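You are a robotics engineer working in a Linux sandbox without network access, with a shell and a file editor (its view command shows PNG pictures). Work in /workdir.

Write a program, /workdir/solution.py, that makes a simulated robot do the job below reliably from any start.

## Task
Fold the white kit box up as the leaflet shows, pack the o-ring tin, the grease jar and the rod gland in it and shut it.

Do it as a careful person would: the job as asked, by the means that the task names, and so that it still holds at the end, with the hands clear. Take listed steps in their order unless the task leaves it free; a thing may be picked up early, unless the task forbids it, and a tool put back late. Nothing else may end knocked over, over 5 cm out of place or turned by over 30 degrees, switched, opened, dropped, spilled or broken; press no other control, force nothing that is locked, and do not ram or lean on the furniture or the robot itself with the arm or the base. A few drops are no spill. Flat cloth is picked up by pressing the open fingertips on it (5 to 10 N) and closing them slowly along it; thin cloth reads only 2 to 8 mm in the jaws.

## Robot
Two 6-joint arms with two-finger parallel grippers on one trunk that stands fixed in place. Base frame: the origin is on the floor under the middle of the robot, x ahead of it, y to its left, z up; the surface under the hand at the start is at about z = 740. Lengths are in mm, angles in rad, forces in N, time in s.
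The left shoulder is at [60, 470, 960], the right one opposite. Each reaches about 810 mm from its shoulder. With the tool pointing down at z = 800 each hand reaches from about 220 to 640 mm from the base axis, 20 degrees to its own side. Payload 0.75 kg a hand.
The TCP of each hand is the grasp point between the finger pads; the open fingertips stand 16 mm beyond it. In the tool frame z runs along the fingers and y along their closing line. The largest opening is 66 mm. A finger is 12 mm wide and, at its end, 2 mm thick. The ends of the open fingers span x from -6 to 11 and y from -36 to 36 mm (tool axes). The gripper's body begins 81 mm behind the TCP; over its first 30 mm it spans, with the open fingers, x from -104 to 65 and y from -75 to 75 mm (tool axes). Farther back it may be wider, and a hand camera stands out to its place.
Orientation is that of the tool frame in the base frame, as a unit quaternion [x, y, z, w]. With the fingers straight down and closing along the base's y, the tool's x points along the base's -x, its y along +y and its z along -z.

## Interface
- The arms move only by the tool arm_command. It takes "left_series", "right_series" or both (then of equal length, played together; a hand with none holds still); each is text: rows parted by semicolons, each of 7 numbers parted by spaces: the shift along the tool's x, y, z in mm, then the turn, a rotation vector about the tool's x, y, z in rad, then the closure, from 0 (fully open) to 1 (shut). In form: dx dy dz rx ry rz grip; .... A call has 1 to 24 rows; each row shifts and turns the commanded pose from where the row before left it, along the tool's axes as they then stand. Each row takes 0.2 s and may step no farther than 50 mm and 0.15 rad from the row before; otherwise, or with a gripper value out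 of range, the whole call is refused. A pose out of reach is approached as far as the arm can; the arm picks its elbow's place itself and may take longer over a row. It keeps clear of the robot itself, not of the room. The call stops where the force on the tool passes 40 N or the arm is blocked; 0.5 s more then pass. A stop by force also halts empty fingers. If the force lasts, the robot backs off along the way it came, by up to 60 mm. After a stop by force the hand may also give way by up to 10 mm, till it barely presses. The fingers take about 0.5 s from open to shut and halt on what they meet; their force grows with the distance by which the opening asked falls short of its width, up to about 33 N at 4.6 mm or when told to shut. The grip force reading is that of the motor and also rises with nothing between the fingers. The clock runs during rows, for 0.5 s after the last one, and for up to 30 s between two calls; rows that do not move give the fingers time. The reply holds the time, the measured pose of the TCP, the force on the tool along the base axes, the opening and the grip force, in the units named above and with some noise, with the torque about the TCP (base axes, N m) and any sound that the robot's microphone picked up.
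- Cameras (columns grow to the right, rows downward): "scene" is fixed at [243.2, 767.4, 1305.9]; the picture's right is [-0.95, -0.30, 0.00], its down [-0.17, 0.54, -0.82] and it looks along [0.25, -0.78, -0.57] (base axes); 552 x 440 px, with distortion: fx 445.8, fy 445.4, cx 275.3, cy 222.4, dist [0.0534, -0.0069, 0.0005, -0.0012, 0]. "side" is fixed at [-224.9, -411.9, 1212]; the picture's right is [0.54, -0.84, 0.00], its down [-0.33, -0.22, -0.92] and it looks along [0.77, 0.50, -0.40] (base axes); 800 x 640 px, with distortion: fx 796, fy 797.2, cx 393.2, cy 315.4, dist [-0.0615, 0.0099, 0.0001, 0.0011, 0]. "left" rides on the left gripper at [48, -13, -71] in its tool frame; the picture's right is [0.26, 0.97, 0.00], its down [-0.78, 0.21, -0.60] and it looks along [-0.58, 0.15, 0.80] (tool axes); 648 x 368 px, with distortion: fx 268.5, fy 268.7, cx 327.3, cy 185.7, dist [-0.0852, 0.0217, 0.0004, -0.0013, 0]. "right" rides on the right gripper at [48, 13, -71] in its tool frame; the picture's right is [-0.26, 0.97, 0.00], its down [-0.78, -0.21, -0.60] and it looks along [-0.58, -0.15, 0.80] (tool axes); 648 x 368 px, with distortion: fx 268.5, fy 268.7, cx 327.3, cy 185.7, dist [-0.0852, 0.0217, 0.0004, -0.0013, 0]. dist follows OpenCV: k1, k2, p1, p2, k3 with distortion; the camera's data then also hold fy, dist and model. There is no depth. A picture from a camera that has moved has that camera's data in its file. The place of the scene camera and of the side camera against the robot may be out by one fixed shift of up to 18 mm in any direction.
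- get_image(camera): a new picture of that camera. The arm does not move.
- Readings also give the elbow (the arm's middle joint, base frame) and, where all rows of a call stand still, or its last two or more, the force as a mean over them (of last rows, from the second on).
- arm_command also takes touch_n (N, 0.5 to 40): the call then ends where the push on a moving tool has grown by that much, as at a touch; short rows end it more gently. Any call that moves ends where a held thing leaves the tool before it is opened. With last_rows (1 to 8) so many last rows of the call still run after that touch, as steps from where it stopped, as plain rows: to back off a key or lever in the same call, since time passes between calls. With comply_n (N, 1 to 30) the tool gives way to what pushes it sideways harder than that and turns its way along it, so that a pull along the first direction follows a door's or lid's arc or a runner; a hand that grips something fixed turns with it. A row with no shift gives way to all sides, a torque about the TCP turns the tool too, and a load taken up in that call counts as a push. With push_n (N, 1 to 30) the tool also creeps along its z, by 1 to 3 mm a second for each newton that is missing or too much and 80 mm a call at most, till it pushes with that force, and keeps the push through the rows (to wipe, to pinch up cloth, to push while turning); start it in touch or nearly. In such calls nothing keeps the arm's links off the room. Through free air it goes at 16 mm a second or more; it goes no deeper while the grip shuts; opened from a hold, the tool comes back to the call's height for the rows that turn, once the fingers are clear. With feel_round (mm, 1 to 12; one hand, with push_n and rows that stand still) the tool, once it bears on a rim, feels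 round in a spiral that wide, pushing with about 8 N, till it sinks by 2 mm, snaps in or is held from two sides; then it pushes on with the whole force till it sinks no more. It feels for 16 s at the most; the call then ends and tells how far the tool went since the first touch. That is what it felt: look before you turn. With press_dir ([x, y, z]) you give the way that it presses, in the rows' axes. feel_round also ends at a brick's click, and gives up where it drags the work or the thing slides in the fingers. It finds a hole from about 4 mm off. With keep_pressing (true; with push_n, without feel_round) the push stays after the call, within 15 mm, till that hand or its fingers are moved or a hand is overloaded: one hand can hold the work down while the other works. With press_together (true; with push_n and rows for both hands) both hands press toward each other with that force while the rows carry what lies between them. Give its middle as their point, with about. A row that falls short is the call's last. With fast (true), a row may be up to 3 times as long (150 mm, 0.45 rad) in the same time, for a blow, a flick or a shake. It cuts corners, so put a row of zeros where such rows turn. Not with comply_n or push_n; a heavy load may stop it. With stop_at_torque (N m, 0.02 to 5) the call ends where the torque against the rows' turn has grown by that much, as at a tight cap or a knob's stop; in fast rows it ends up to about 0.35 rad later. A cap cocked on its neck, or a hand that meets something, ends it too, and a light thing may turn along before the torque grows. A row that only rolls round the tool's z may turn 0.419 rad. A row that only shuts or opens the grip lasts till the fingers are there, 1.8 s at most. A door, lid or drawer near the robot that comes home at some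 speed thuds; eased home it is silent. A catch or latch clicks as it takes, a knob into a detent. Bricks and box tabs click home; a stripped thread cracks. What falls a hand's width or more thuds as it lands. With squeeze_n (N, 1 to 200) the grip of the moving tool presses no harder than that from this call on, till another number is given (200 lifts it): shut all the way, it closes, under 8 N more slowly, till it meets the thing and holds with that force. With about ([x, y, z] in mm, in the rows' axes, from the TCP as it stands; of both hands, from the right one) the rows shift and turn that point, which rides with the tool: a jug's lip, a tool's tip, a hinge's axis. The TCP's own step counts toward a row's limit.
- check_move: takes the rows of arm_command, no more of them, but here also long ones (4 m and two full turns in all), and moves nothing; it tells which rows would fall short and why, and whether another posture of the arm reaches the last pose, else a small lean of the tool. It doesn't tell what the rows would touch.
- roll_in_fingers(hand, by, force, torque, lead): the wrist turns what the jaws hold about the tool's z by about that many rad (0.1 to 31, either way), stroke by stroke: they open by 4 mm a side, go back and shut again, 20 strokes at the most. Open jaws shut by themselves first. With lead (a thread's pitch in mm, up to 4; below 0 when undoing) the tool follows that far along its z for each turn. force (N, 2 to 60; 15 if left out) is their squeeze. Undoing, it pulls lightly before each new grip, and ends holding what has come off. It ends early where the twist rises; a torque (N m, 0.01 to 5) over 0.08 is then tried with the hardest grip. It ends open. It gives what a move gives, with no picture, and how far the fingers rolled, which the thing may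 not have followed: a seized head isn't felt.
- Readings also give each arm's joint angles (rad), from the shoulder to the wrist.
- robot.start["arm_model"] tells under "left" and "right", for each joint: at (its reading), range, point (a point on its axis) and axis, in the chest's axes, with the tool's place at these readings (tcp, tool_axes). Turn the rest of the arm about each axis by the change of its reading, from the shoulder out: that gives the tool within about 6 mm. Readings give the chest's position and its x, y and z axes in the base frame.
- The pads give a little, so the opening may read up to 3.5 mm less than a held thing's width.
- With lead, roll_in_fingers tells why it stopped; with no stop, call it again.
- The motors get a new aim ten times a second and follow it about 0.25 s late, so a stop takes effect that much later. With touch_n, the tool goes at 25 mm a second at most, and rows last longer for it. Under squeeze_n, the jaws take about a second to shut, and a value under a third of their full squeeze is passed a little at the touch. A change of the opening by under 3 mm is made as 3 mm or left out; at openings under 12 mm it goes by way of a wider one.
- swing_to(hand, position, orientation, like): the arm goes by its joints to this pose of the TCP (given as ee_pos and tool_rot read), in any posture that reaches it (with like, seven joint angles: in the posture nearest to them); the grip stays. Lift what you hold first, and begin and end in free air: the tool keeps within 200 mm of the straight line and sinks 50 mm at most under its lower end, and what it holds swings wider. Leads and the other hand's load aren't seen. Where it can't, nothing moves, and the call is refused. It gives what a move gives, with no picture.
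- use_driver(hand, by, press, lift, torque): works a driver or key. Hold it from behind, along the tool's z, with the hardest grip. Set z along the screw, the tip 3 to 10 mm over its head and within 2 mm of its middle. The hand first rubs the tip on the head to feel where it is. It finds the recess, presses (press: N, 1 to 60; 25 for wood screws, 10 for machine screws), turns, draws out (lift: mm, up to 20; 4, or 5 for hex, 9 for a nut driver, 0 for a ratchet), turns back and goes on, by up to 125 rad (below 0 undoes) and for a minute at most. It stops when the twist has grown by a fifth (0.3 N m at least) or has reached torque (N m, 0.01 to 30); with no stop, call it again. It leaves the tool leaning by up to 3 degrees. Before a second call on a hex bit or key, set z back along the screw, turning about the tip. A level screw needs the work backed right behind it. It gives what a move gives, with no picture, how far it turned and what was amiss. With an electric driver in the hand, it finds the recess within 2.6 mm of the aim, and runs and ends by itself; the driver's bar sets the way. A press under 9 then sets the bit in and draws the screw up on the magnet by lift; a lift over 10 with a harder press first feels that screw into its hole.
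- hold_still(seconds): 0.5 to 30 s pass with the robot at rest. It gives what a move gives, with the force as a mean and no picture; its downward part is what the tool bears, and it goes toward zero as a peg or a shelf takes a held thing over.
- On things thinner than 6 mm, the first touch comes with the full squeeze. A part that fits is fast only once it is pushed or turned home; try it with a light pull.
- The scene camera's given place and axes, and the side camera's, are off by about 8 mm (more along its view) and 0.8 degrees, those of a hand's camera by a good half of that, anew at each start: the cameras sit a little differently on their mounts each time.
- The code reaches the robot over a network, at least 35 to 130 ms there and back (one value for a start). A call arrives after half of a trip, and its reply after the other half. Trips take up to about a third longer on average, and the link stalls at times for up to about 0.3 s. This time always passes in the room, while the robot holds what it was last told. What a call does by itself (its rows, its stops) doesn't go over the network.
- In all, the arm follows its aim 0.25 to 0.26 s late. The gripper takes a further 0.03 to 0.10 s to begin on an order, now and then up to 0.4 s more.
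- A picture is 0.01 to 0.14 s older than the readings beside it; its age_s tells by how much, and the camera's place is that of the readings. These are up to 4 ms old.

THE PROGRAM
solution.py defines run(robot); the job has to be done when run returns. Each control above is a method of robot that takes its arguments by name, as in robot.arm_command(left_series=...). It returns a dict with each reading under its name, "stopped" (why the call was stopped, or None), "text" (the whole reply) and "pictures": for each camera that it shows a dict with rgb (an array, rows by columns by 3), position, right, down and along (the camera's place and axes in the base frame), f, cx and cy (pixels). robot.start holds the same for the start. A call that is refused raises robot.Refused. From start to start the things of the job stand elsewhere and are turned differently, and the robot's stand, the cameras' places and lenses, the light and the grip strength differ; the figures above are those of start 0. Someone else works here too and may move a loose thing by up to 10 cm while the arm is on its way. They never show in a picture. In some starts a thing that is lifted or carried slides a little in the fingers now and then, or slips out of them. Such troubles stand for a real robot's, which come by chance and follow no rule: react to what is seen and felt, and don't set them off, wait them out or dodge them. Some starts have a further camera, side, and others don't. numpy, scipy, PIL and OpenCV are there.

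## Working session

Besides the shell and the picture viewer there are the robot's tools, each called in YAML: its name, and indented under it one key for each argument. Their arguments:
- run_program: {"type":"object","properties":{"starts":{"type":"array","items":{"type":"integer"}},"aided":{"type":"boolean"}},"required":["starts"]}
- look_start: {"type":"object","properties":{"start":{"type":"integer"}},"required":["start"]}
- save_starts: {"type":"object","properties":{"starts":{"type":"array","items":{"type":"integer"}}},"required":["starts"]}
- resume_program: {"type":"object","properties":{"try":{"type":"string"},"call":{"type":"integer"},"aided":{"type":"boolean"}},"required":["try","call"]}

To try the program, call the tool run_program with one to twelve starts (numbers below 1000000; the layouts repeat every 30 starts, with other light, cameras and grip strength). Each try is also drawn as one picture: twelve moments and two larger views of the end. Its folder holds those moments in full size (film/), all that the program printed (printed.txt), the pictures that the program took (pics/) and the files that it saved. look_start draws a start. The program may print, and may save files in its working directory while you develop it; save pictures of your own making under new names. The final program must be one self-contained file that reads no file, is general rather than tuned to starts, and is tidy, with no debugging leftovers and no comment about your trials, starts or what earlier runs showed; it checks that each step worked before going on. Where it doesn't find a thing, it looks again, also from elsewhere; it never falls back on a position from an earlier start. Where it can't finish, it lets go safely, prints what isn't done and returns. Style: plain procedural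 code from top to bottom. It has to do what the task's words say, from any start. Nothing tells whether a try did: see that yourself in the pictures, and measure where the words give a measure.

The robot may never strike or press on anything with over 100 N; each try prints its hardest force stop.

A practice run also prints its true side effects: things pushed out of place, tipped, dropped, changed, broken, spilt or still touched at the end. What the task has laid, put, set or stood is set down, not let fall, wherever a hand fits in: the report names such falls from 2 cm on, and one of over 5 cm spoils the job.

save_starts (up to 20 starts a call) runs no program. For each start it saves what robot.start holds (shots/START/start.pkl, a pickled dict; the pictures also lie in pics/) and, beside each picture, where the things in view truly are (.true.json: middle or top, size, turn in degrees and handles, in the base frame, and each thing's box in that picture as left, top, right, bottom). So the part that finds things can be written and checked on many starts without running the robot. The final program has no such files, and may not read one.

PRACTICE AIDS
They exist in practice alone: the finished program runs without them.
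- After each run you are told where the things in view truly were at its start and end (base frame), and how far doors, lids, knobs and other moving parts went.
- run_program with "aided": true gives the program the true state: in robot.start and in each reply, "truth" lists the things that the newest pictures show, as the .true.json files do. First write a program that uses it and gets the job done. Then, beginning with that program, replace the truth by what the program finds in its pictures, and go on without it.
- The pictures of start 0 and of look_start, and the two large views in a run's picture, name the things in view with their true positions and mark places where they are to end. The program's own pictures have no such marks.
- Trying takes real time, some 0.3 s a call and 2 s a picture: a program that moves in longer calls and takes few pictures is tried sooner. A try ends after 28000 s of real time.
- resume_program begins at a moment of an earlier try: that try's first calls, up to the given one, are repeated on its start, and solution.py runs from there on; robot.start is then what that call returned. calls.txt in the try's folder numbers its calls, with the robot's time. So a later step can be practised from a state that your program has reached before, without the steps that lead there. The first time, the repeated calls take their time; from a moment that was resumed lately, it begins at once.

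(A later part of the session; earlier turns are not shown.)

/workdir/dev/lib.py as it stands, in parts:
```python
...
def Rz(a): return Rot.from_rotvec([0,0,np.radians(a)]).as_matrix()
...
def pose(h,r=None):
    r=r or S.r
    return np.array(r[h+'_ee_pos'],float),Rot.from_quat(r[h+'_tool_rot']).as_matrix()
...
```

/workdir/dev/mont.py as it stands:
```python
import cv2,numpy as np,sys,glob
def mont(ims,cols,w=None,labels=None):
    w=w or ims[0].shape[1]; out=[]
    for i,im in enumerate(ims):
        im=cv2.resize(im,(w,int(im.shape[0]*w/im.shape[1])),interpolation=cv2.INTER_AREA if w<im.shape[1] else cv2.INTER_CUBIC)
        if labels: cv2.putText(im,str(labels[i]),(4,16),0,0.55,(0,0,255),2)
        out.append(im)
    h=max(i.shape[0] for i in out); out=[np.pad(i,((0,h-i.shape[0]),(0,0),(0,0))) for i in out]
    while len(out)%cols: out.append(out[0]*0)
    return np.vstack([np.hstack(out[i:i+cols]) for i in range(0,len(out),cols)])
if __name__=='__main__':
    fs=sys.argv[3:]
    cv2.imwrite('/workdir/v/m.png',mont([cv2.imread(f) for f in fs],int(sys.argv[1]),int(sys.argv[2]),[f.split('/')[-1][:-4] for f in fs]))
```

View /workdir/v/m.png

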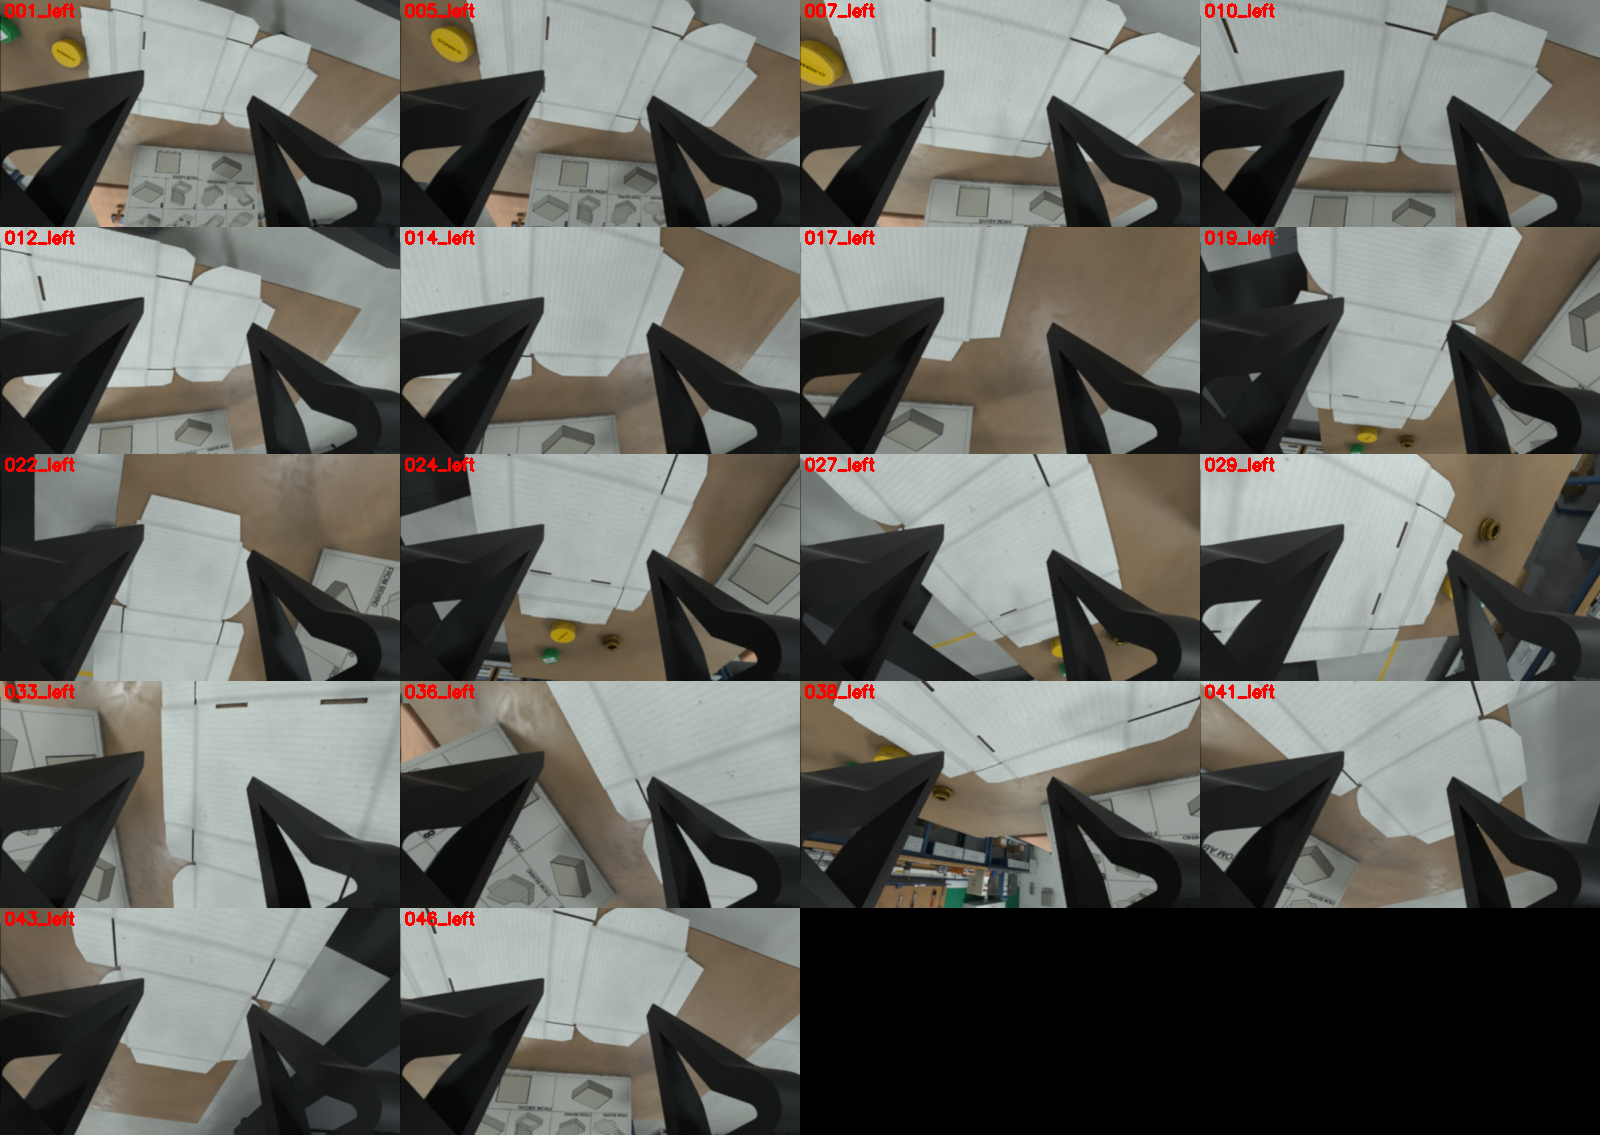

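```bash
cd /workdir; cat > dev/fit0.py <<'E'
import sys,pickle;sys.path.insert(0,'/workdir/dev')
from lib import *
from mont import mont
from scipy.ndimage import map_coordinates
def proj(c,P,T=None):
    Rc,pc=T if T else camT(c)
    Q=(np.asarray(P,float)-pc)@Rc; z=Q[...,2]; x=Q[...,0]/z;y=Q[...,1]/z
    k1,k2,p1,p2,k3=c['dist'];r=x*x+y*y;d=1+k1*r+k2*r*r+k3*r**3
    u=np.stack([c['f']*(x*d+2*p1*x*y+p2*(r+2*x*x))+c['cx'],c['fy']*(y*d+p1*(r+2*y*y)+2*p2*x*y)+c['cy']],-1)
    u[(z<5)|(r>3)]=-1e4
    return u
def camT(c):
    R=np.column_stack([c['right'],c['down'],c['along']]); U,_,V=np.linalg.svd(R)
    return U@V,np.array(c['position'],float)
HALF=[(0,-198.5),(92.5,-198.5),(92.5,-146),(98,-139.6),(99,-142),(139,-142),(148,-124),(148,-83.3),(149.5,-83.3),(149.5,83.3),(148,83.3),(148,124),(139,142),(99,142),None,(104,150),(120,167),(133.5,190),(133.5,279),(91.5,295),(91.5,303),(88,303),(77,345),(0,345)]
def samples(H,step=4):
    P=[];N=[];I=[]
    for s in(1,-1):
        for i,(a,b) in enumerate(zip(H,H[1:])):
            if a is None or b is None: continue
            a=np.array(a,float);b=np.array(b,float);L=np.linalg.norm(b-a)
            if L<12: continue
            t=(b-a)/L
            for u in np.arange(3,L-2.9,step):
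                P.append((a+t*u)*[s,1]);N.append(np.array([t[1],-t[0]])*[s,1]);I.append(i)
    return np.array(P),np.array(N),np.array(I)
def fit(c,B,P2,N2,T=None,ranges=(25,15,8,4,3,3)):
    o,Rb=B; T=T or camT(c)
    P=np.c_[P2,np.full(len(P2),2.6)]@Rb.T+o; N=np.c_[N2,np.zeros(len(N2))]@Rb.T; Tn=np.cross([0,0,1],N)
    im=cv2.GaussianBlur(c['rgb'].astype(np.float32),(0,0),0.7); g=im[...,2]; lum=im[...,0]; Hh,W=g.shape
    white=np.percentile(g,90)
    for rg in ranges:
      u=proj(c,P,T); t=proj(c,P+Tn,T)-u; t/=np.linalg.norm(t,axis=1,keepdims=True)+1e-9; n=np.c_[t[:,1],-t[:,0]]
      n*=np.sign(((proj(c,P+N,T)-u)*n).sum(1))[:,None]
      s=np.arange(-rg-3,rg+3.01,0.5); X=u[:,None]+n[:,None]*s[None,:,None]
      pr=map_coordinates(g,[X[...,1],X[...,0]],order=1,cval=np.nan); pl=map_coordinates(lum,[X[...,1],X[...,0]],order=1,cval=np.nan)
      d=np.nan_to_num(pr[:,4:-8]-pr[:,8:-4],nan=-1)
      d[~((pl[:,12:]>0.35*white)&(pr[:,:-12]>0.75*white))]=-1
      k=d.argmax(1); r=np.arange(len(P)); ok=(d[r,k]>0.15*white)&(k>0)&(k<d.shape[1]-1)
      kk=np.clip(k,1,d.shape[1]-2); a,b,e=d[r,kk-1],d[r,kk],d[r,kk+1]; off=s[6:-6][kk]+0.5*np.clip((a-e)/(2*(a-2*b+e)-1e-9),-.5,.5)
      tgt=u+n*off[:,None]
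      if ok.sum()<15: return None,9,0,None
      for it in range(4):
        def up(x): 
            dR=Rot.from_rotvec(x[:3]).as_matrix(); return dR@T[0],T[1]+x[3:]
        f=lambda x:((proj(c,P[ok],up(x))-tgt[ok])*n[ok]).sum(1)
        r0=f(np.zeros(6)); J=np.array([(f(e*h)-r0)/h for e,h in zip(np.eye(6),[1e-4]*3+[.01]*3)]).T
        sc=max(0.4,rg/5); w=1/(1+(r0/sc)**2)
        x=-np.linalg.solve(J.T@(J*w[:,None])+np.diag([100]*3+[.003]*3)*sc**2,J.T@(w*r0)); T=up(x)
    scale=((proj(c,P+N,T)-proj(c,P,T))*n).sum(1)
    res=np.full(len(P),np.nan); res[ok]=-r0/scale[ok]
    return T,np.median(abs(r0)),ok.sum(),res
def topv(c,B,T,s=3):
    X,Y=np.meshgrid(np.arange(170,-170,-1/s),np.arange(360,-220,-1/s),indexing='ij')
    u=proj(c,np.stack([X,Y,0*X+2.6],-1)@B[1].T+B[0],T).astype(np.float32)
    return cv2.remap(c['rgb'],u[...,0],u[...,1],cv2.INTER_CUBIC)
if __name__=='__main__':
    L=pickle.load(open('runs/004_start11/log.pkl','rb'))
    B=(np.array([411,10,740.]),Rz(0.45)); P2,N2,I=samples(HALF); tops=[];RES=[]
    for e in L:
        c=e['pic']; T,err,n,res=fit(c,B,P2,N2)
        if T is None: print('fail'); continue
        T0=camT(c); p,R=pose(e['cam'],e['read'])
        dR=T[0]@T0[0].T; tcp=T[1]+dR@(p-T0[1])
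        print(e['cam'],'%.2f'%err,n,'p',p,'dcam',T[1]-T0[1],'dtcp',tcp-p,'rot',np.degrees(Rot.from_matrix(dR).as_rotvec()),'tool',R.T@np.degrees(Rot.from_matrix(dR).as_rotvec()))
        if err<0.7 and n>60:
            t=topv(c,B,T).astype(np.float32); t/=np.percentile(c['rgb'],90)/220; t[cv2.dilate((t.max(2)<60).astype(np.uint8),np.ones((1,1)))>0]=np.nan; tops.append(t.astype(np.float16)); RES.append(res)
    RES=np.array(RES)
    for i in np.unique(I): print(HALF[i],HALF[i+1],np.nanmedian(RES[:,I==i],0)[[0,1,-2,-1]],np.nanmedian(RES[:,I==i]))
    A=np.array(tops); m=np.concatenate([np.nanmedian(A[:,i:i+60].astype(np.float32),0) for i in range(0,A.shape[1],60)])
    m=np.clip(np.nan_to_num(m),0,255).astype(np.uint8)[:,:,::-1].copy(); cv2.imwrite('v/top_raw.png',m)
    for s in(1,):
        for a,b in zip(HALF,HALF[1:]):
            if a and b: cv2.line(m,(int((360-a[1])*3),int((170-s*a[0])*3)),(int((360-b[1])*3),int((170-s*b[0])*3)),(0,0,255),1)
    cv2.imwrite('v/a.png',m)
E
python3 dev/fit0.py 2>&1 | grep -v Warn
```

```text
  for i in np.unique(I): print(HALF[i],HALF[i+1],np.nanmedian(RES[:,I==i],0)[[0,1,-2,-1]],np.nanmedian(RES[:,I==i]))
left 0.30 255 p [ 289.9    9.8 1035. ] dcam [-0.4  6.8 -4. ] dtcp [ 2.2 10.7 -1.3] rot [ 2.9 -2.2  0.4] tool [-2.9 -2.2 -0.4]
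fail
left 0.21 195 p [329.6  -1.  967.8] dcam [ 2.5  1.5 -7.7] dtcp [ 5.1  6.2 -5. ] rot [ 3.9 -2.1 -0. ] tool [-3.8 -2.1  0.1]
left 0.36 182 p [330.8  -1.5 889.7] dcam [-0.7  5.2 -5.2] dtcp [ 2.3  8.5 -2.5] rot [ 3.6 -2.2 -1.2] tool [-3.5 -2.2  1.3]
left 0.41 153 p [328.6 100.  872. ] dcam [ 8.7  3.3 -0.9] dtcp [9.2 6.8 0.2] rot [ 3.4 -0.2 -0.9] tool [-3.4 -0.3  0.9]
left 0.41 181 p [299.7 100.9 962.9] dcam [-5.3 10.1 -6.9] dtcp [-0.8 13.5 -3.5] rot [ 3.2 -3.  -1.2] tool [-3.3 -3.1  0.1]
left 0.42 116 p [377.9 197.5 892.6] dcam [-4.5  5.  -3.4] dtcp [-1.8  8.6 -0.8] rot [ 3.5 -1.6 -1.4] tool [-3.7 -1.8  0.7]
left 0.08 63 p [397.7 327.8 873.8] dcam [21.5 -5.3  9.5] dtcp [14.4 -0.1  6.4] rot [ 4.5  5.7 -0.8] tool [-4.6  5.7  0.7]
left 0.37 192 p [399.1 201.3 903.2] dcam [ 1.4  2.5 -3.7] dtcp [ 2.3  5.4 -5.4] rot [ 2.5 -1.5 -1.1] tool [-1.5  2.5  1.1]
left 0.25 131 p [401.  297.9 942.2] dcam [0.3 1.1 1.8] dtcp [2.5 4.8 1.2] rot [ 2.6 -1.7 -0.7] tool [-1.8  2.6  0.1]
left 0.29 128 p [420.6  61.4 903.8] dcam [4.6 5.  0.4] dtcp [ 5.9  8.5 -1.5] rot [ 2.8 -1.4 -0.6] tool [-1.4  2.8  0.6]
left 0.19 122 p [448.5  99.5 886. ] dcam [ 3.8  1.1 -0.3] dtcp [ 4.7  4.8 -2.7] rot [ 2.6 -1.2 -0.8] tool [1.  2.7 0.8]
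left 0.30 95 p [450.2   2.2 866.7] dcam [-3.5  2.8 -1.5] dtcp [-2.8  5.2 -3.5] rot [ 1.8 -1.5 -1.1] tool [0.8 1.  2.2]
left 0.13 86 p [448.4   1.  868.4] dcam [-75.6  20.2 -44. ] dtcp [-51.8  15.6 -31.1] rot [ -0.5 -17.4  -5.3] tool [14.5  0.3 11. ]
left 0.18 78 p [478.7  58.8 866.2] dcam [-42.5  24.3 -67.9] dtcp [-22.6  23.5 -48.3] rot [  1.9 -18.3  -2.7] tool [ 11.6 -11.1   9.3]
left 0.20 136 p [400.6   1.5 866.4] dcam [ 5.6 12.1 -5.1] dtcp [ 4.6 11.1 -5.6] rot [ 2.2 -1.1 -2.3] tool [-0.9  0.7  3.1]
left 0.46 133 p [399.4  98.4 883.4] dcam [ 4.6  0.  -8.1] dtcp [ 4.8  5.4 -4.6] rot [ 4.3 -0.1 -0.1] tool [-3.  -3.2  0.1]
left 0.21 107 p [400.   98.6 883.2] dcam [-1.7 -2.7 -4.2] dtcp [ 0.1  2.  -1.1] rot [ 3.7 -0.7 -1.1] tool [ 0.7 -3.7  1.1]
left 0.29 127 p [332.1 148.3 943.1] dcam [ 2.8  6.1 -3.5] dtcp [ 4.2  9.7 -1.7] rot [ 3.2 -1.1 -0.5] tool [-3.2 -1.1  0.5]
right 0.25 98 p [331.1  -1.5 959.4] dcam [-94.1  12.5  -6.3] dtcp [-78.3  12.4   8. ] rot [ -2.3 -13.8   2.5] tool [  2.3 -13.8  -2.4]
right 0.18 98 p [332.    0.9 885.3] dcam [-23.4   6.8  -3.4] dtcp [-14.2   7.1   3.9] rot [-2.7 -7.1  3.7] tool [ 2.7 -7.1 -3.8]
right 0.30 120 p [ 329.4 -100.9  866.5] dcam [ 2.  7. -2.] dtcp [8.3 5.7 2.9] rot [-4.3 -4.3  4.3] tool [ 4.3 -4.4 -4.1]
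right 0.34 67 p [ 301.1 -102.5  960.7] dcam [-87.1  58.6 -36.6] dtcp [-72.   44.2 -19.1] rot [ -9.5 -15.4  -4.5] tool [  8.2 -14.2   8.9]
right 0.14 62 p [ 378.6 -198.9  888.3] dcam [1.5 3.  7. ] dtcp [ 7.2 -0.3 11.4] rot [-5.1 -3.   4.4] tool [ 5.7 -3.5 -3.1]
fail
right 0.61 155 p [ 400.2 -202.5  900.4] dcam [11.1 20.9 39.2] dtcp [ 8.7 12.  33.6] rot [-7.5 -0.3  3.6] tool [ 0.3  7.5 -3.6]
right 0.31 144 p [ 400.8 -296.9  941.2] dcam [ 6.3 19.5  6. ] dtcp [11.9 12.5  5.6] rot [-5.6 -4.7  4.5] tool [ 6.   5.7 -2.5]
right 0.33 183 p [420.6 -61.8 899.3] dcam [ 0.7 16.9 -1.2] dtcp [ 5.8 12.5 -2.9] rot [-4.3 -5.9  2.9] tool [ 6.   4.2 -2.9]
right 0.30 154 p [ 449.4 -100.   881.5] dcam [-6.2 19.2  2.7] dtcp [-0.5 12.3 -2.5] rot [-4.5 -5.8  2.8] tool [ 1.   7.4 -2.6]
right 0.45 133 p [451.5  -2.8 860.8] dcam [-19.7  26.5   4.3] dtcp [-16.5  21.4   0. ] rot [-3.5 -5.8  4.3] tool [-0.1  3.6 -7.2]
right 0.19 101 p [449.4  -3.1 860.7] dcam [-16.3  16.8  -7.5] dtcp [-9.4 14.3 -3.6] rot [-4.  -4.   4.4] tool [-1.2 -2.  -6.7]
right 0.08 53 p [479.2 -60.  860. ] dcam [ 18.2  11.2 -22.2] dtcp [ 19.    5.7 -19.7] rot [-6.9  0.2  2.9] tool [ 5.  -2.8 -4.8]
right 0.24 115 p [401.3  -3.8 859.6] dcam [-12.2   6.2   1.3] dtcp [-11.8   8.9   5.2] rot [-3.6 -6.   4.5] tool [ 3.9 -1.8 -7.2]
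right 0.35 93 p [ 399.8 -100.9  877.4] dcam [ 4.7  7.3 -4.7] dtcp [10.2  3.1  0.4] rot [-4.8 -2.6  2.9] tool [ 1.5 -5.3 -2.9]
right 0.19 66 p [ 399.8 -100.9  877.7] dcam [-16.6  11.5  -1.5] dtcp [-6.9  5.7  1.8] rot [-4.5 -5.2  4. ] tool [-5.2 -4.5 -3.9]
right 0.14 89 p [ 333.3 -148.2  938.5] dcam [-2.1  8.1  5.2] dtcp [ 4.3  5.6 10.5] rot [-4.8 -4.4  3.7] tool [ 4.9 -4.6 -3.5]
(0, -198.5) (92.5, -198.5) [-0.2 -0.2 -0.2 -0.3] -0.05890740761206391
(92.5, -198.5) (92.5, -146) [-0.8 -0.7  0.9  1. ] 0.17135172856465258
(99, -142) (139, -142) [0.3 0.2 0.  0. ] 0.15271149548759821
(139, -142) (148, -124) [-0.6 -0.3 -0.3  1.1] -0.4941157905902464
(148, -124) (148, -83.3) [ 0.1  0.1 -0.5 -0.2] -0.11863307294656301
(149.5, -83.3) (149.5, 83.3) [-0.1  0.1  0.  -0.1] 0.053359794966606436
(148, 83.3) (148, 124) [-0.3 -0.5 -0.7 -0.7] -0.7305303331776327
(148, 124) (139, 142) [-0.9 -1.  -1.3 -1.6] -0.9572011444878928
(139, 142) (99, 142) [0.  0.3 0.5 0.5] 0.38974181611542275
(104, 150) (120, 167) [0.3 0.6 0.5 0.4] 0.48625482183310303
(120, 167) (133.5, 190) [-0.4 -0.1 -0.  -0.2] -0.056800011815607204
(133.5, 190) (133.5, 279) [0.8 1.4 0.4 1.4] 0.6922942550304191
(133.5, 279) (91.5, 295) [-0.6 -0.8 -0.1 -0.2] -0.3875059607336482
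(88, 303) (77, 345) [-3.3 -2.8 -0.4 -0.5] -0.6836075499757207
(77, 345) (0, 345) [-0.4  0.1  0.1  0.1] 0.08329384540576795
```

View /workdir/v/a.png

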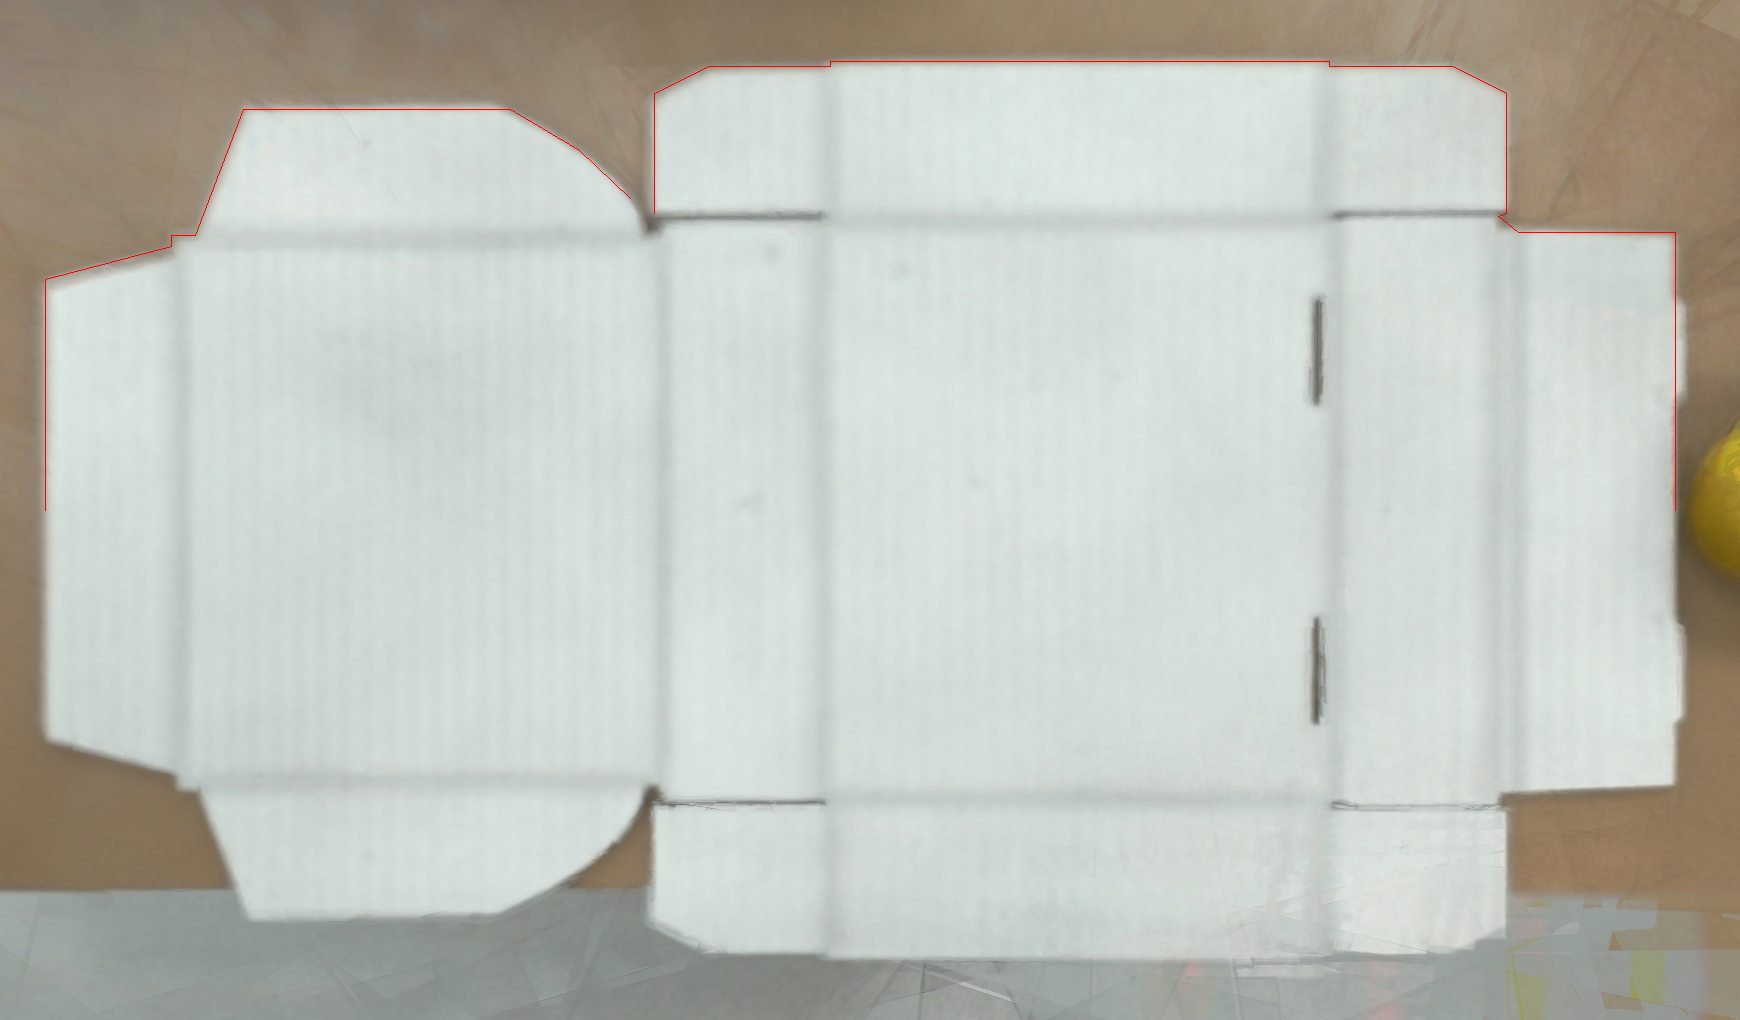

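```bash
cd /workdir; cat > dev/t2.py <<'E'
from fit0 import *
np.set_printoptions(precision=3)
ims=[]
for s in range(30):
    d=pickle.load(open(f'shots/{s}/start.pkl','rb'))
    for h in('left','right'):
        c=d['pictures'][h];p,R=pose(h,d);Rc,pc=camT(c)
        if s<8: print(s,h,R.T@(pc-p),(R.T@Rc)[:,2],(R.T@Rc)[:,0],c['f'],c['cx'],c['cy'],c['dist'],c['rgb'].shape)
        if s<8:
            im=c['rgb'][:,:,::-1].copy()
            im=(255*(im/255.)**0.5).astype(np.uint8)
            for sy in(1,-1):
                for x in(-6,6):
                    u=proj(c,np.array([p+R@[x,sy*33,16]]))[0]; cv2.circle(im,(int(u[0]),int(u[1])),2,(0,0,255),-1)
            ims.append(im)
cv2.imwrite('v/m.png',mont(ims[:8],2,800))
E
python3 dev/t2.py
```

```text
0 left [ 48.631 -13.382 -71.747] [-0.577  0.155  0.802] [ 0.256  0.967 -0.003] 268.5 327.3 185.7 [-0.085  0.022  0.    -0.001  0.   ] (368, 648, 3)
0 right [ 47.439  12.97  -70.501] [-0.576 -0.151  0.803] [-0.258  0.966 -0.004] 268.5 327.3 185.7 [-0.085  0.022  0.    -0.001  0.   ] (368, 648, 3)
1 left [ 48.325 -12.217 -71.715] [-0.576  0.155  0.802] [ 0.257  0.966 -0.002] 268.5 327.3 185.7 [-0.085  0.022  0.    -0.001  0.   ] (368, 648, 3)
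1 right [ 48.14   11.972 -70.39 ] [-0.578 -0.152  0.802] [-0.256  0.967 -0.001] 268.5 327.3 185.7 [-0.085  0.022  0.    -0.001  0.   ] (368, 648, 3)
2 left [ 48.075 -11.881 -71.74 ] [-0.579  0.153  0.801] [0.256 0.967 0.001] 268.5 327.3 185.7 [-0.085  0.022  0.    -0.001  0.   ] (368, 648, 3)
2 right [ 48.198  12.014 -70.26 ] [-0.577 -0.155  0.802] [-0.257  0.966  0.001] 268.5 327.3 185.7 [-0.085  0.022  0.    -0.001  0.   ] (368, 648, 3)
3 left [ 48.101 -11.952 -71.919] [-0.576  0.151  0.803] [0.254 0.967 0.   ] 268.5 327.3 185.7 [-0.085  0.022  0.    -0.001  0.   ] (368, 648, 3)
3 right [ 48.098  12.132 -70.412] [-0.575 -0.153  0.804] [-0.258  0.966 -0.   ] 268.5 327.3 185.7 [-0.085  0.022  0.    -0.001  0.   ] (368, 648, 3)
4 left [ 47.007 -12.074 -71.843] [-0.578  0.155  0.801] [ 0.258  0.966 -0.001] 268.5 327.3 185.7 [-0.085  0.022  0.    -0.001  0.   ] (368, 648, 3)
4 right [ 49.062  12.438 -70.112] [-0.579 -0.151  0.801] [-0.255  0.967 -0.002] 268.5 327.3 185.7 [-0.085  0.022  0.    -0.001  0.   ] (368, 648, 3)
5 left [ 47.75  -12.032 -71.769] [-0.575  0.152  0.804] [0.256 0.967 0.   ] 268.5 327.3 185.7 [-0.085  0.022  0.    -0.001  0.   ] (368, 648, 3)
5 right [ 48.524  12.372 -70.498] [-0.576 -0.153  0.803] [-0.256  0.967  0.   ] 268.5 327.3 185.7 [-0.085  0.022  0.    -0.001  0.   ] (368, 648, 3)
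6 left [ 48.476 -13.736 -71.885] [-0.576  0.153  0.803] [ 0.256  0.967 -0.001] 268.5 327.3 185.7 [-0.085  0.022  0.    -0.001  0.   ] (368, 648, 3)
6 right [ 47.475  13.732 -70.14 ] [-0.577 -0.153  0.802] [-0.257  0.966 -0.   ] 268.5 327.3 185.7 [-0.085  0.022  0.    -0.001  0.   ] (368, 648, 3)
7 left [ 47.788 -14.037 -71.883] [-0.577  0.153  0.802] [0.256 0.967 0.   ] 268.5 327.3 185.7 [-0.085  0.022  0.    -0.001  0.   ] (368, 648, 3)
7 right [ 47.936  13.691 -70.359] [-0.578 -0.152  0.802] [-0.255  0.967 -0.001] 268.5 327.3 185.7 [-0.085  0.022  0.    -0.001  0.   ] (368, 648, 3)
```

View /workdir/v/m.png

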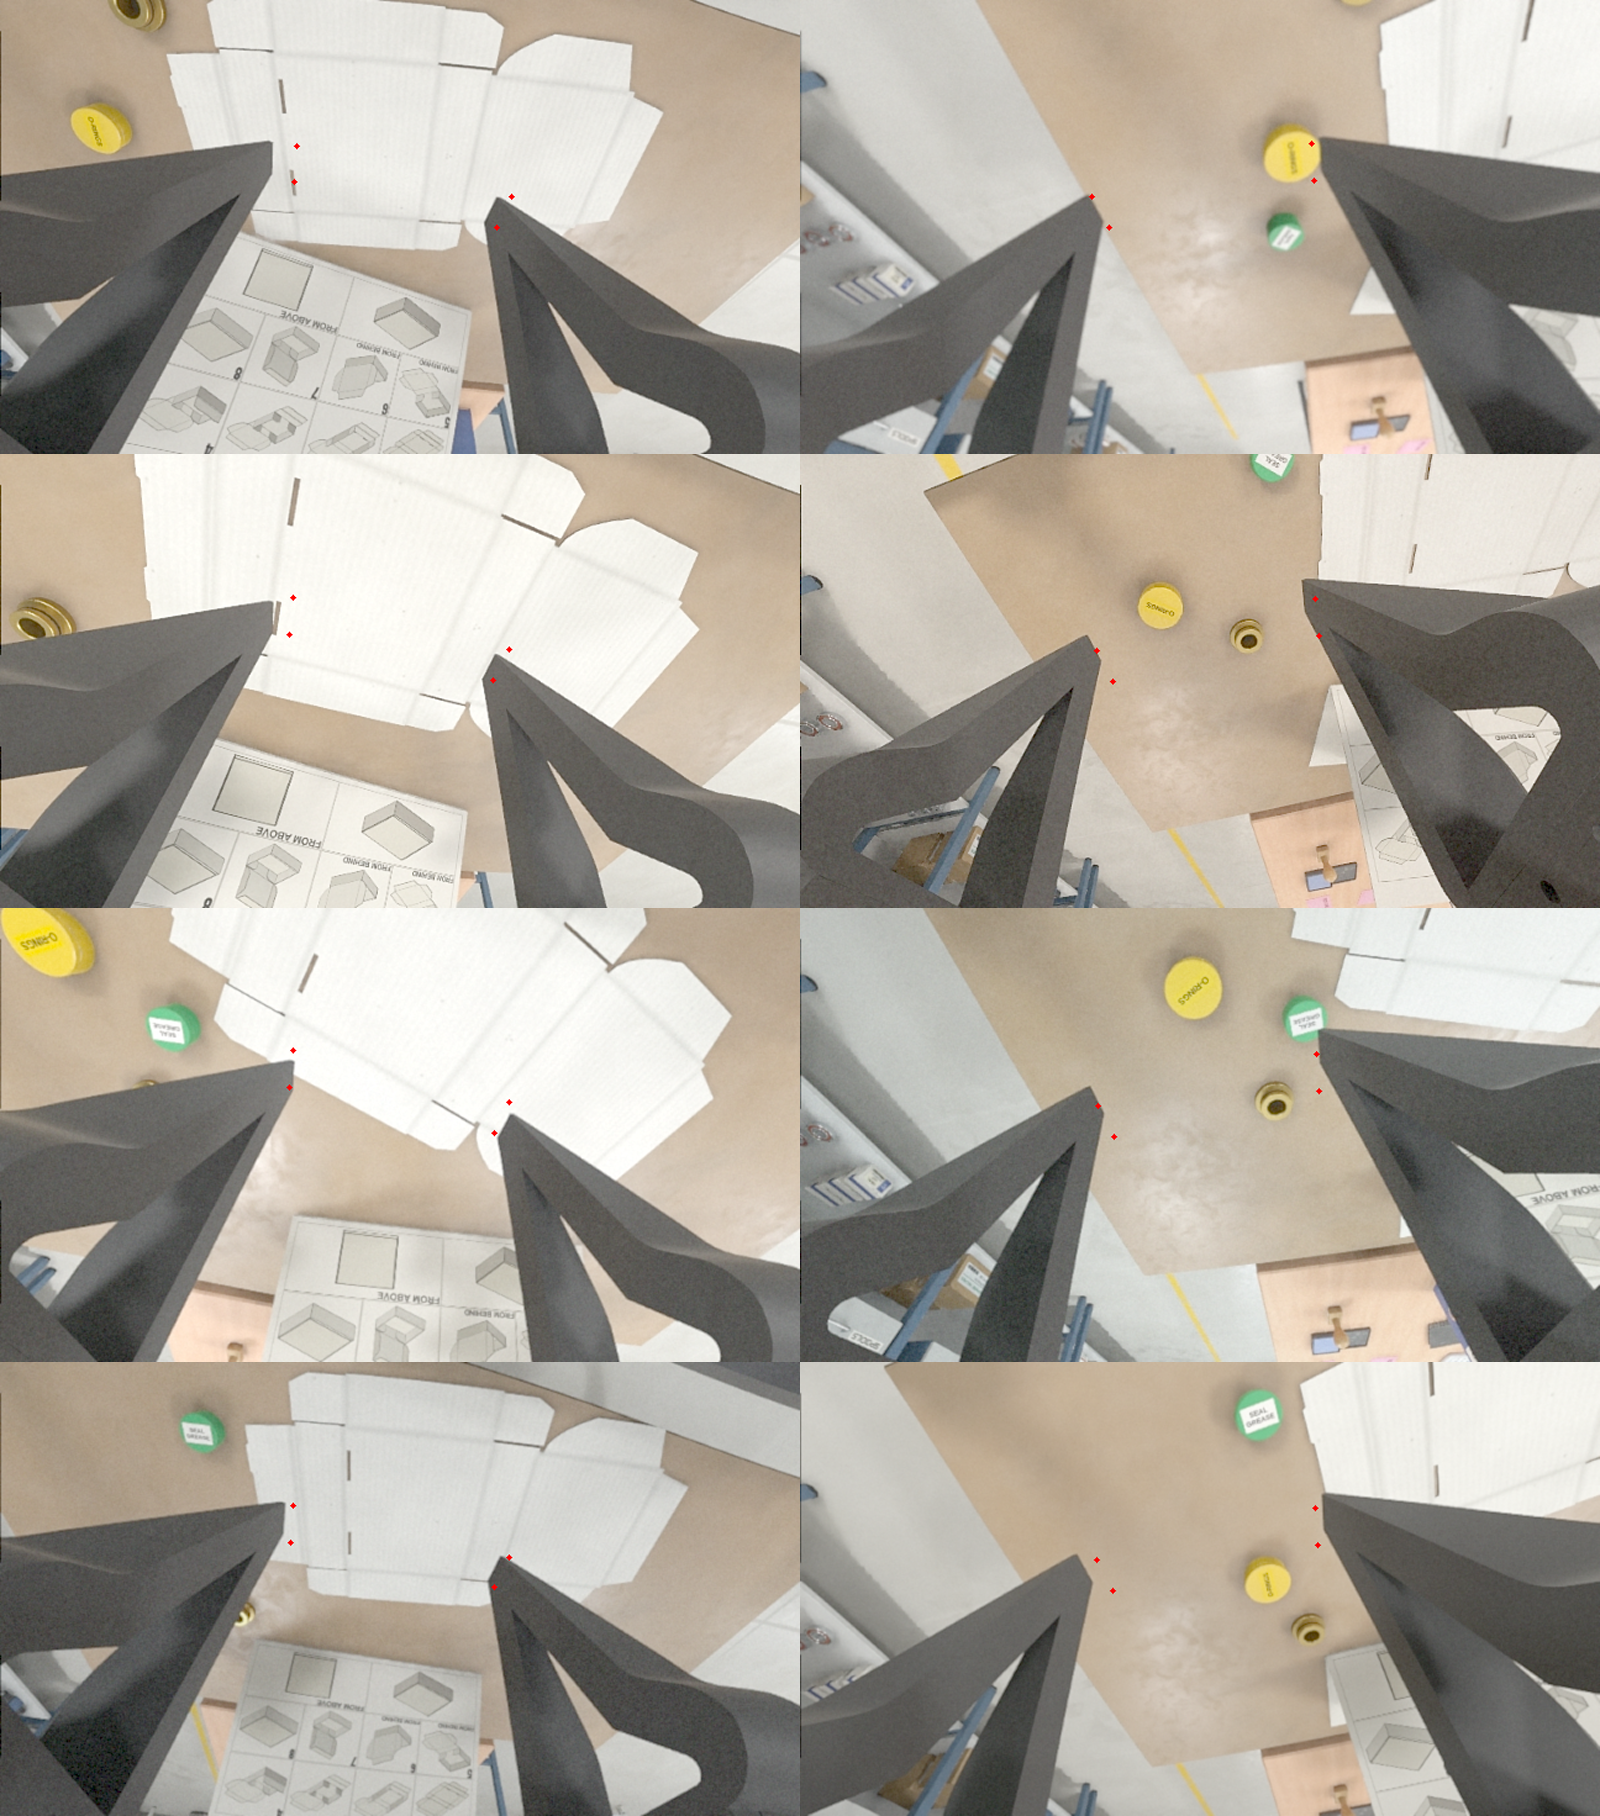

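```bash
cd /workdir; cat > dev/t3.py <<'E'
import cv2,numpy as np
m=cv2.imread('v/top_raw.png')
def crop(x0,x1,y0,y1,k=4):
    c=m[int((170-x1)*3):int((170-x0)*3),int((360-y1)*3):int((360-y0)*3)]
    c=cv2.resize(c,None,fx=k,fy=k,interpolation=cv2.INTER_CUBIC)
    c=np.clip((c.astype(float)-90)*1.8,0,255).astype(np.uint8)
    for x in range(x0,x1+1,10):
        r=int((x1-x)*3*k+k/2); cv2.line(c,(0,r),(c.shape[1],r),(255,0,0),1); cv2.putText(c,str(x),(2,r-2),0,.45,(0,0,255),1)
    for y in range(y0,y1+1,10):
        r=int((y1-y)*3*k+k/2); cv2.line(c,(r,0),(r,c.shape[0]),(255,0,0),1); cv2.putText(c,str(y),(r+2,12),0,.45,(0,0,255),1)
    return c
cv2.imwrite('v/a.png',np.vstack([crop(20,160,-210,-70,2)[:,:840],crop(70,160,70,210,2)[:,:840]]))
cv2.imwrite('v/b.png',crop(60,150,260,350,3))
E
python3 dev/t3.py
```

```text
(no output)
```

View /workdir/v/a.png

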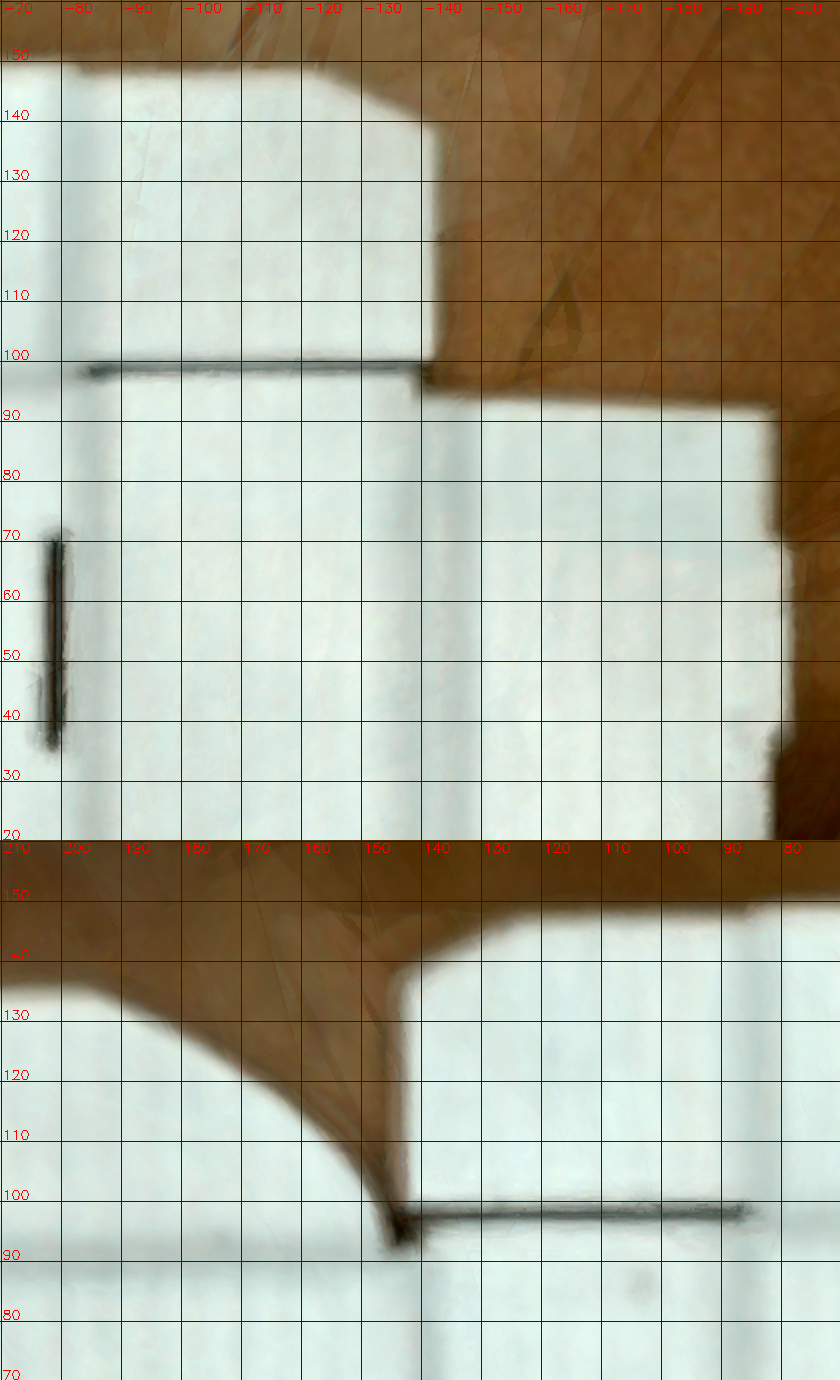

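View /workdir/v/b.png

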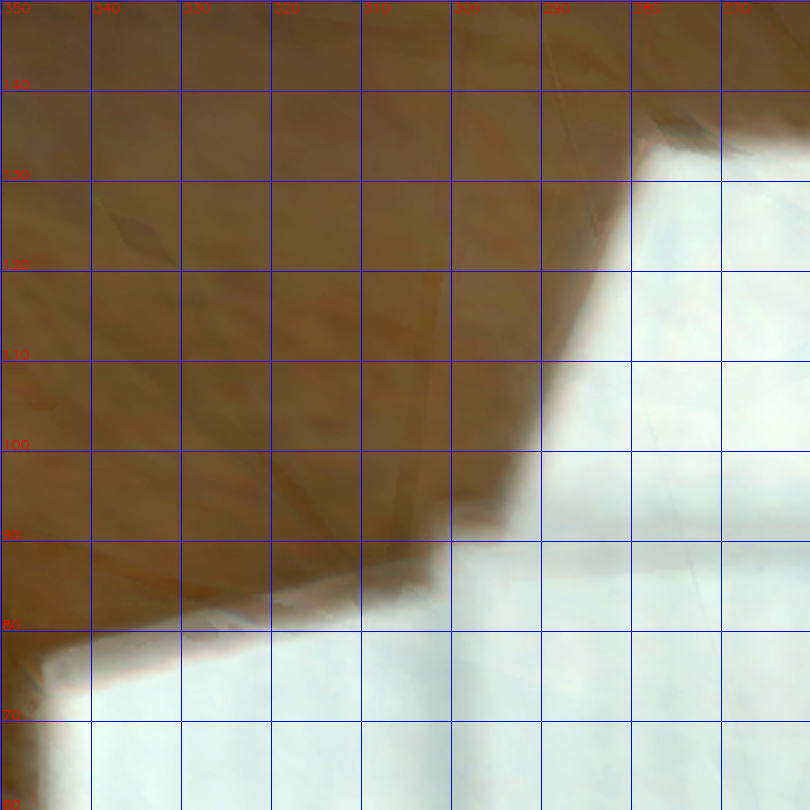

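```bash
cd /workdir; cat > dev/t4.py <<'E'
from fit0 import *
L=pickle.load(open('runs/004_start11/log.pkl','rb'))
o=[]
for h in('left','right'):
    A=np.array([e['pic']['rgb'] for e in L if e['cam']==h]); m=np.percentile(A,75,axis=0)
    m=(255*(m/255.)**0.5).astype(np.uint8)[:,:,::-1]
    o.append(cv2.resize(m[90:260,130:520],None,fx=4,fy=4,interpolation=cv2.INTER_CUBIC))
cv2.imwrite('v/a.png',np.vstack(o))
np.set_printoptions(precision=2)
for e in L[:19]:
    c=e['pic'];h=e['cam'];p,R=pose(h,e['read']);Rc,pc=camT(c); print(h,R.T@(pc-p),Rot.from_matrix(R.T@Rc).as_euler('ZYX',degrees=True),c['age_s'],np.array(e['read'][h+'_joint angles']))
d=pickle.load(open('shots/1/start.pkl','rb'))
im=d['pictures']['side']['rgb'][:,:,::-1]
cv2.imwrite('v/b.png',(255*(im/255.)**0.6).astype(np.uint8))
E
python3 dev/t4.py
```

```text
left [ 47.4  -13.09 -71.51] [ 75.09   0.01 -36.61] 0.041 [1.11 0.63 0.   0.71 0.   1.81 1.1 ]
right [ 48.44  13.26 -70.24] [104.77  -0.03 -36.65] 0.035 [ 0.53 -0.24  0.    1.8   0.    1.58  0.52]
left [ 47.44 -12.82 -71.81] [ 75.16  -0.03 -36.67] 0.024 [1.05 0.71 0.   0.81 0.   1.62 1.05]
left [ 47.2  -13.16 -71.78] [ 75.19  -0.05 -36.62] 0.032 [1.05 0.73 0.   1.02 0.   1.37 1.05]
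left [ 47.43 -12.8  -71.73] [ 75.16  -0.04 -36.61] 0.029 [0.94 0.47 0.   1.54 0.01 1.15 0.94]
left [ 47.67 -12.84 -71.93] [ 75.07   0.02 -36.61] 0.027 [0.97 0.48 0.   1.23 0.05 1.68 0.97]
left [ 47.52 -12.96 -71.64] [ 75.07  -0.1  -36.64] 0.024 [0.71 0.44 0.   1.53 0.   1.36 0.71]
left [ 47.49 -13.08 -71.57] [ 75.05  -0.01 -36.62] 0.032 [0.39 0.21 0.   1.95 0.02 1.   0.38]
left [ 47.6  -11.99 -71.66] [ 75.23  -0.   -36.72] 0.047 [ 0.67  0.34  0.    1.64  0.01  1.16 -0.9 ]
left [ 48.32 -12.24 -71.88] [ 75.1   -0.09 -36.65] 0.035 [ 0.61  0.27  0.    1.65 -0.27  1.44 -0.9 ]
left [ 47.66 -11.73 -71.6 ] [ 75.15  -0.05 -36.66] 0.041 [ 0.85  0.74  0.    0.96  0.    1.44 -0.73]
left [ 48.35 -12.07 -71.49] [ 75.15   0.07 -36.7 ] 0.048 [ 0.76  0.74  0.    1.01  0.01  1.41 -1.6 ]
left [ 48.51 -11.9  -71.38] [ 75.04  -0.02 -36.62] 0.055 [ 0.9   0.65  0.    1.37 -0.13  0.55 -1.89]
left [ 48.29 -13.98 -71.23] [ 75.09   0.05 -36.66] 0.043 [ 0.9   0.65  0.    1.37 -0.11  0.55  2.29]
left [ 47.89 -13.93 -71.21] [ 75.09   0.06 -36.64] 0.051 [0.77 0.61 0.   1.42 0.02 0.61 1.55]
left [ 47.14 -12.72 -71.62] [ 75.06   0.07 -36.67] 0.056 [ 0.97  0.59  0.    1.44 -0.15  0.62  0.29]
left [ 48.03 -13.32 -71.82] [ 75.1   -0.04 -36.65] 0.028 [0.83 0.59 0.   1.29 0.01 1.25 1.61]
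left [ 48.37 -13.63 -71.74] [ 75.09   0.07 -36.59] 0.047 [0.83 0.59 0.   1.29 0.01 1.25 2.39]
left [ 47.47 -12.85 -71.9 ] [ 75.12  -0.1  -36.64] 0.029 [0.86 0.27 0.   1.61 0.01 1.28 0.87]
```

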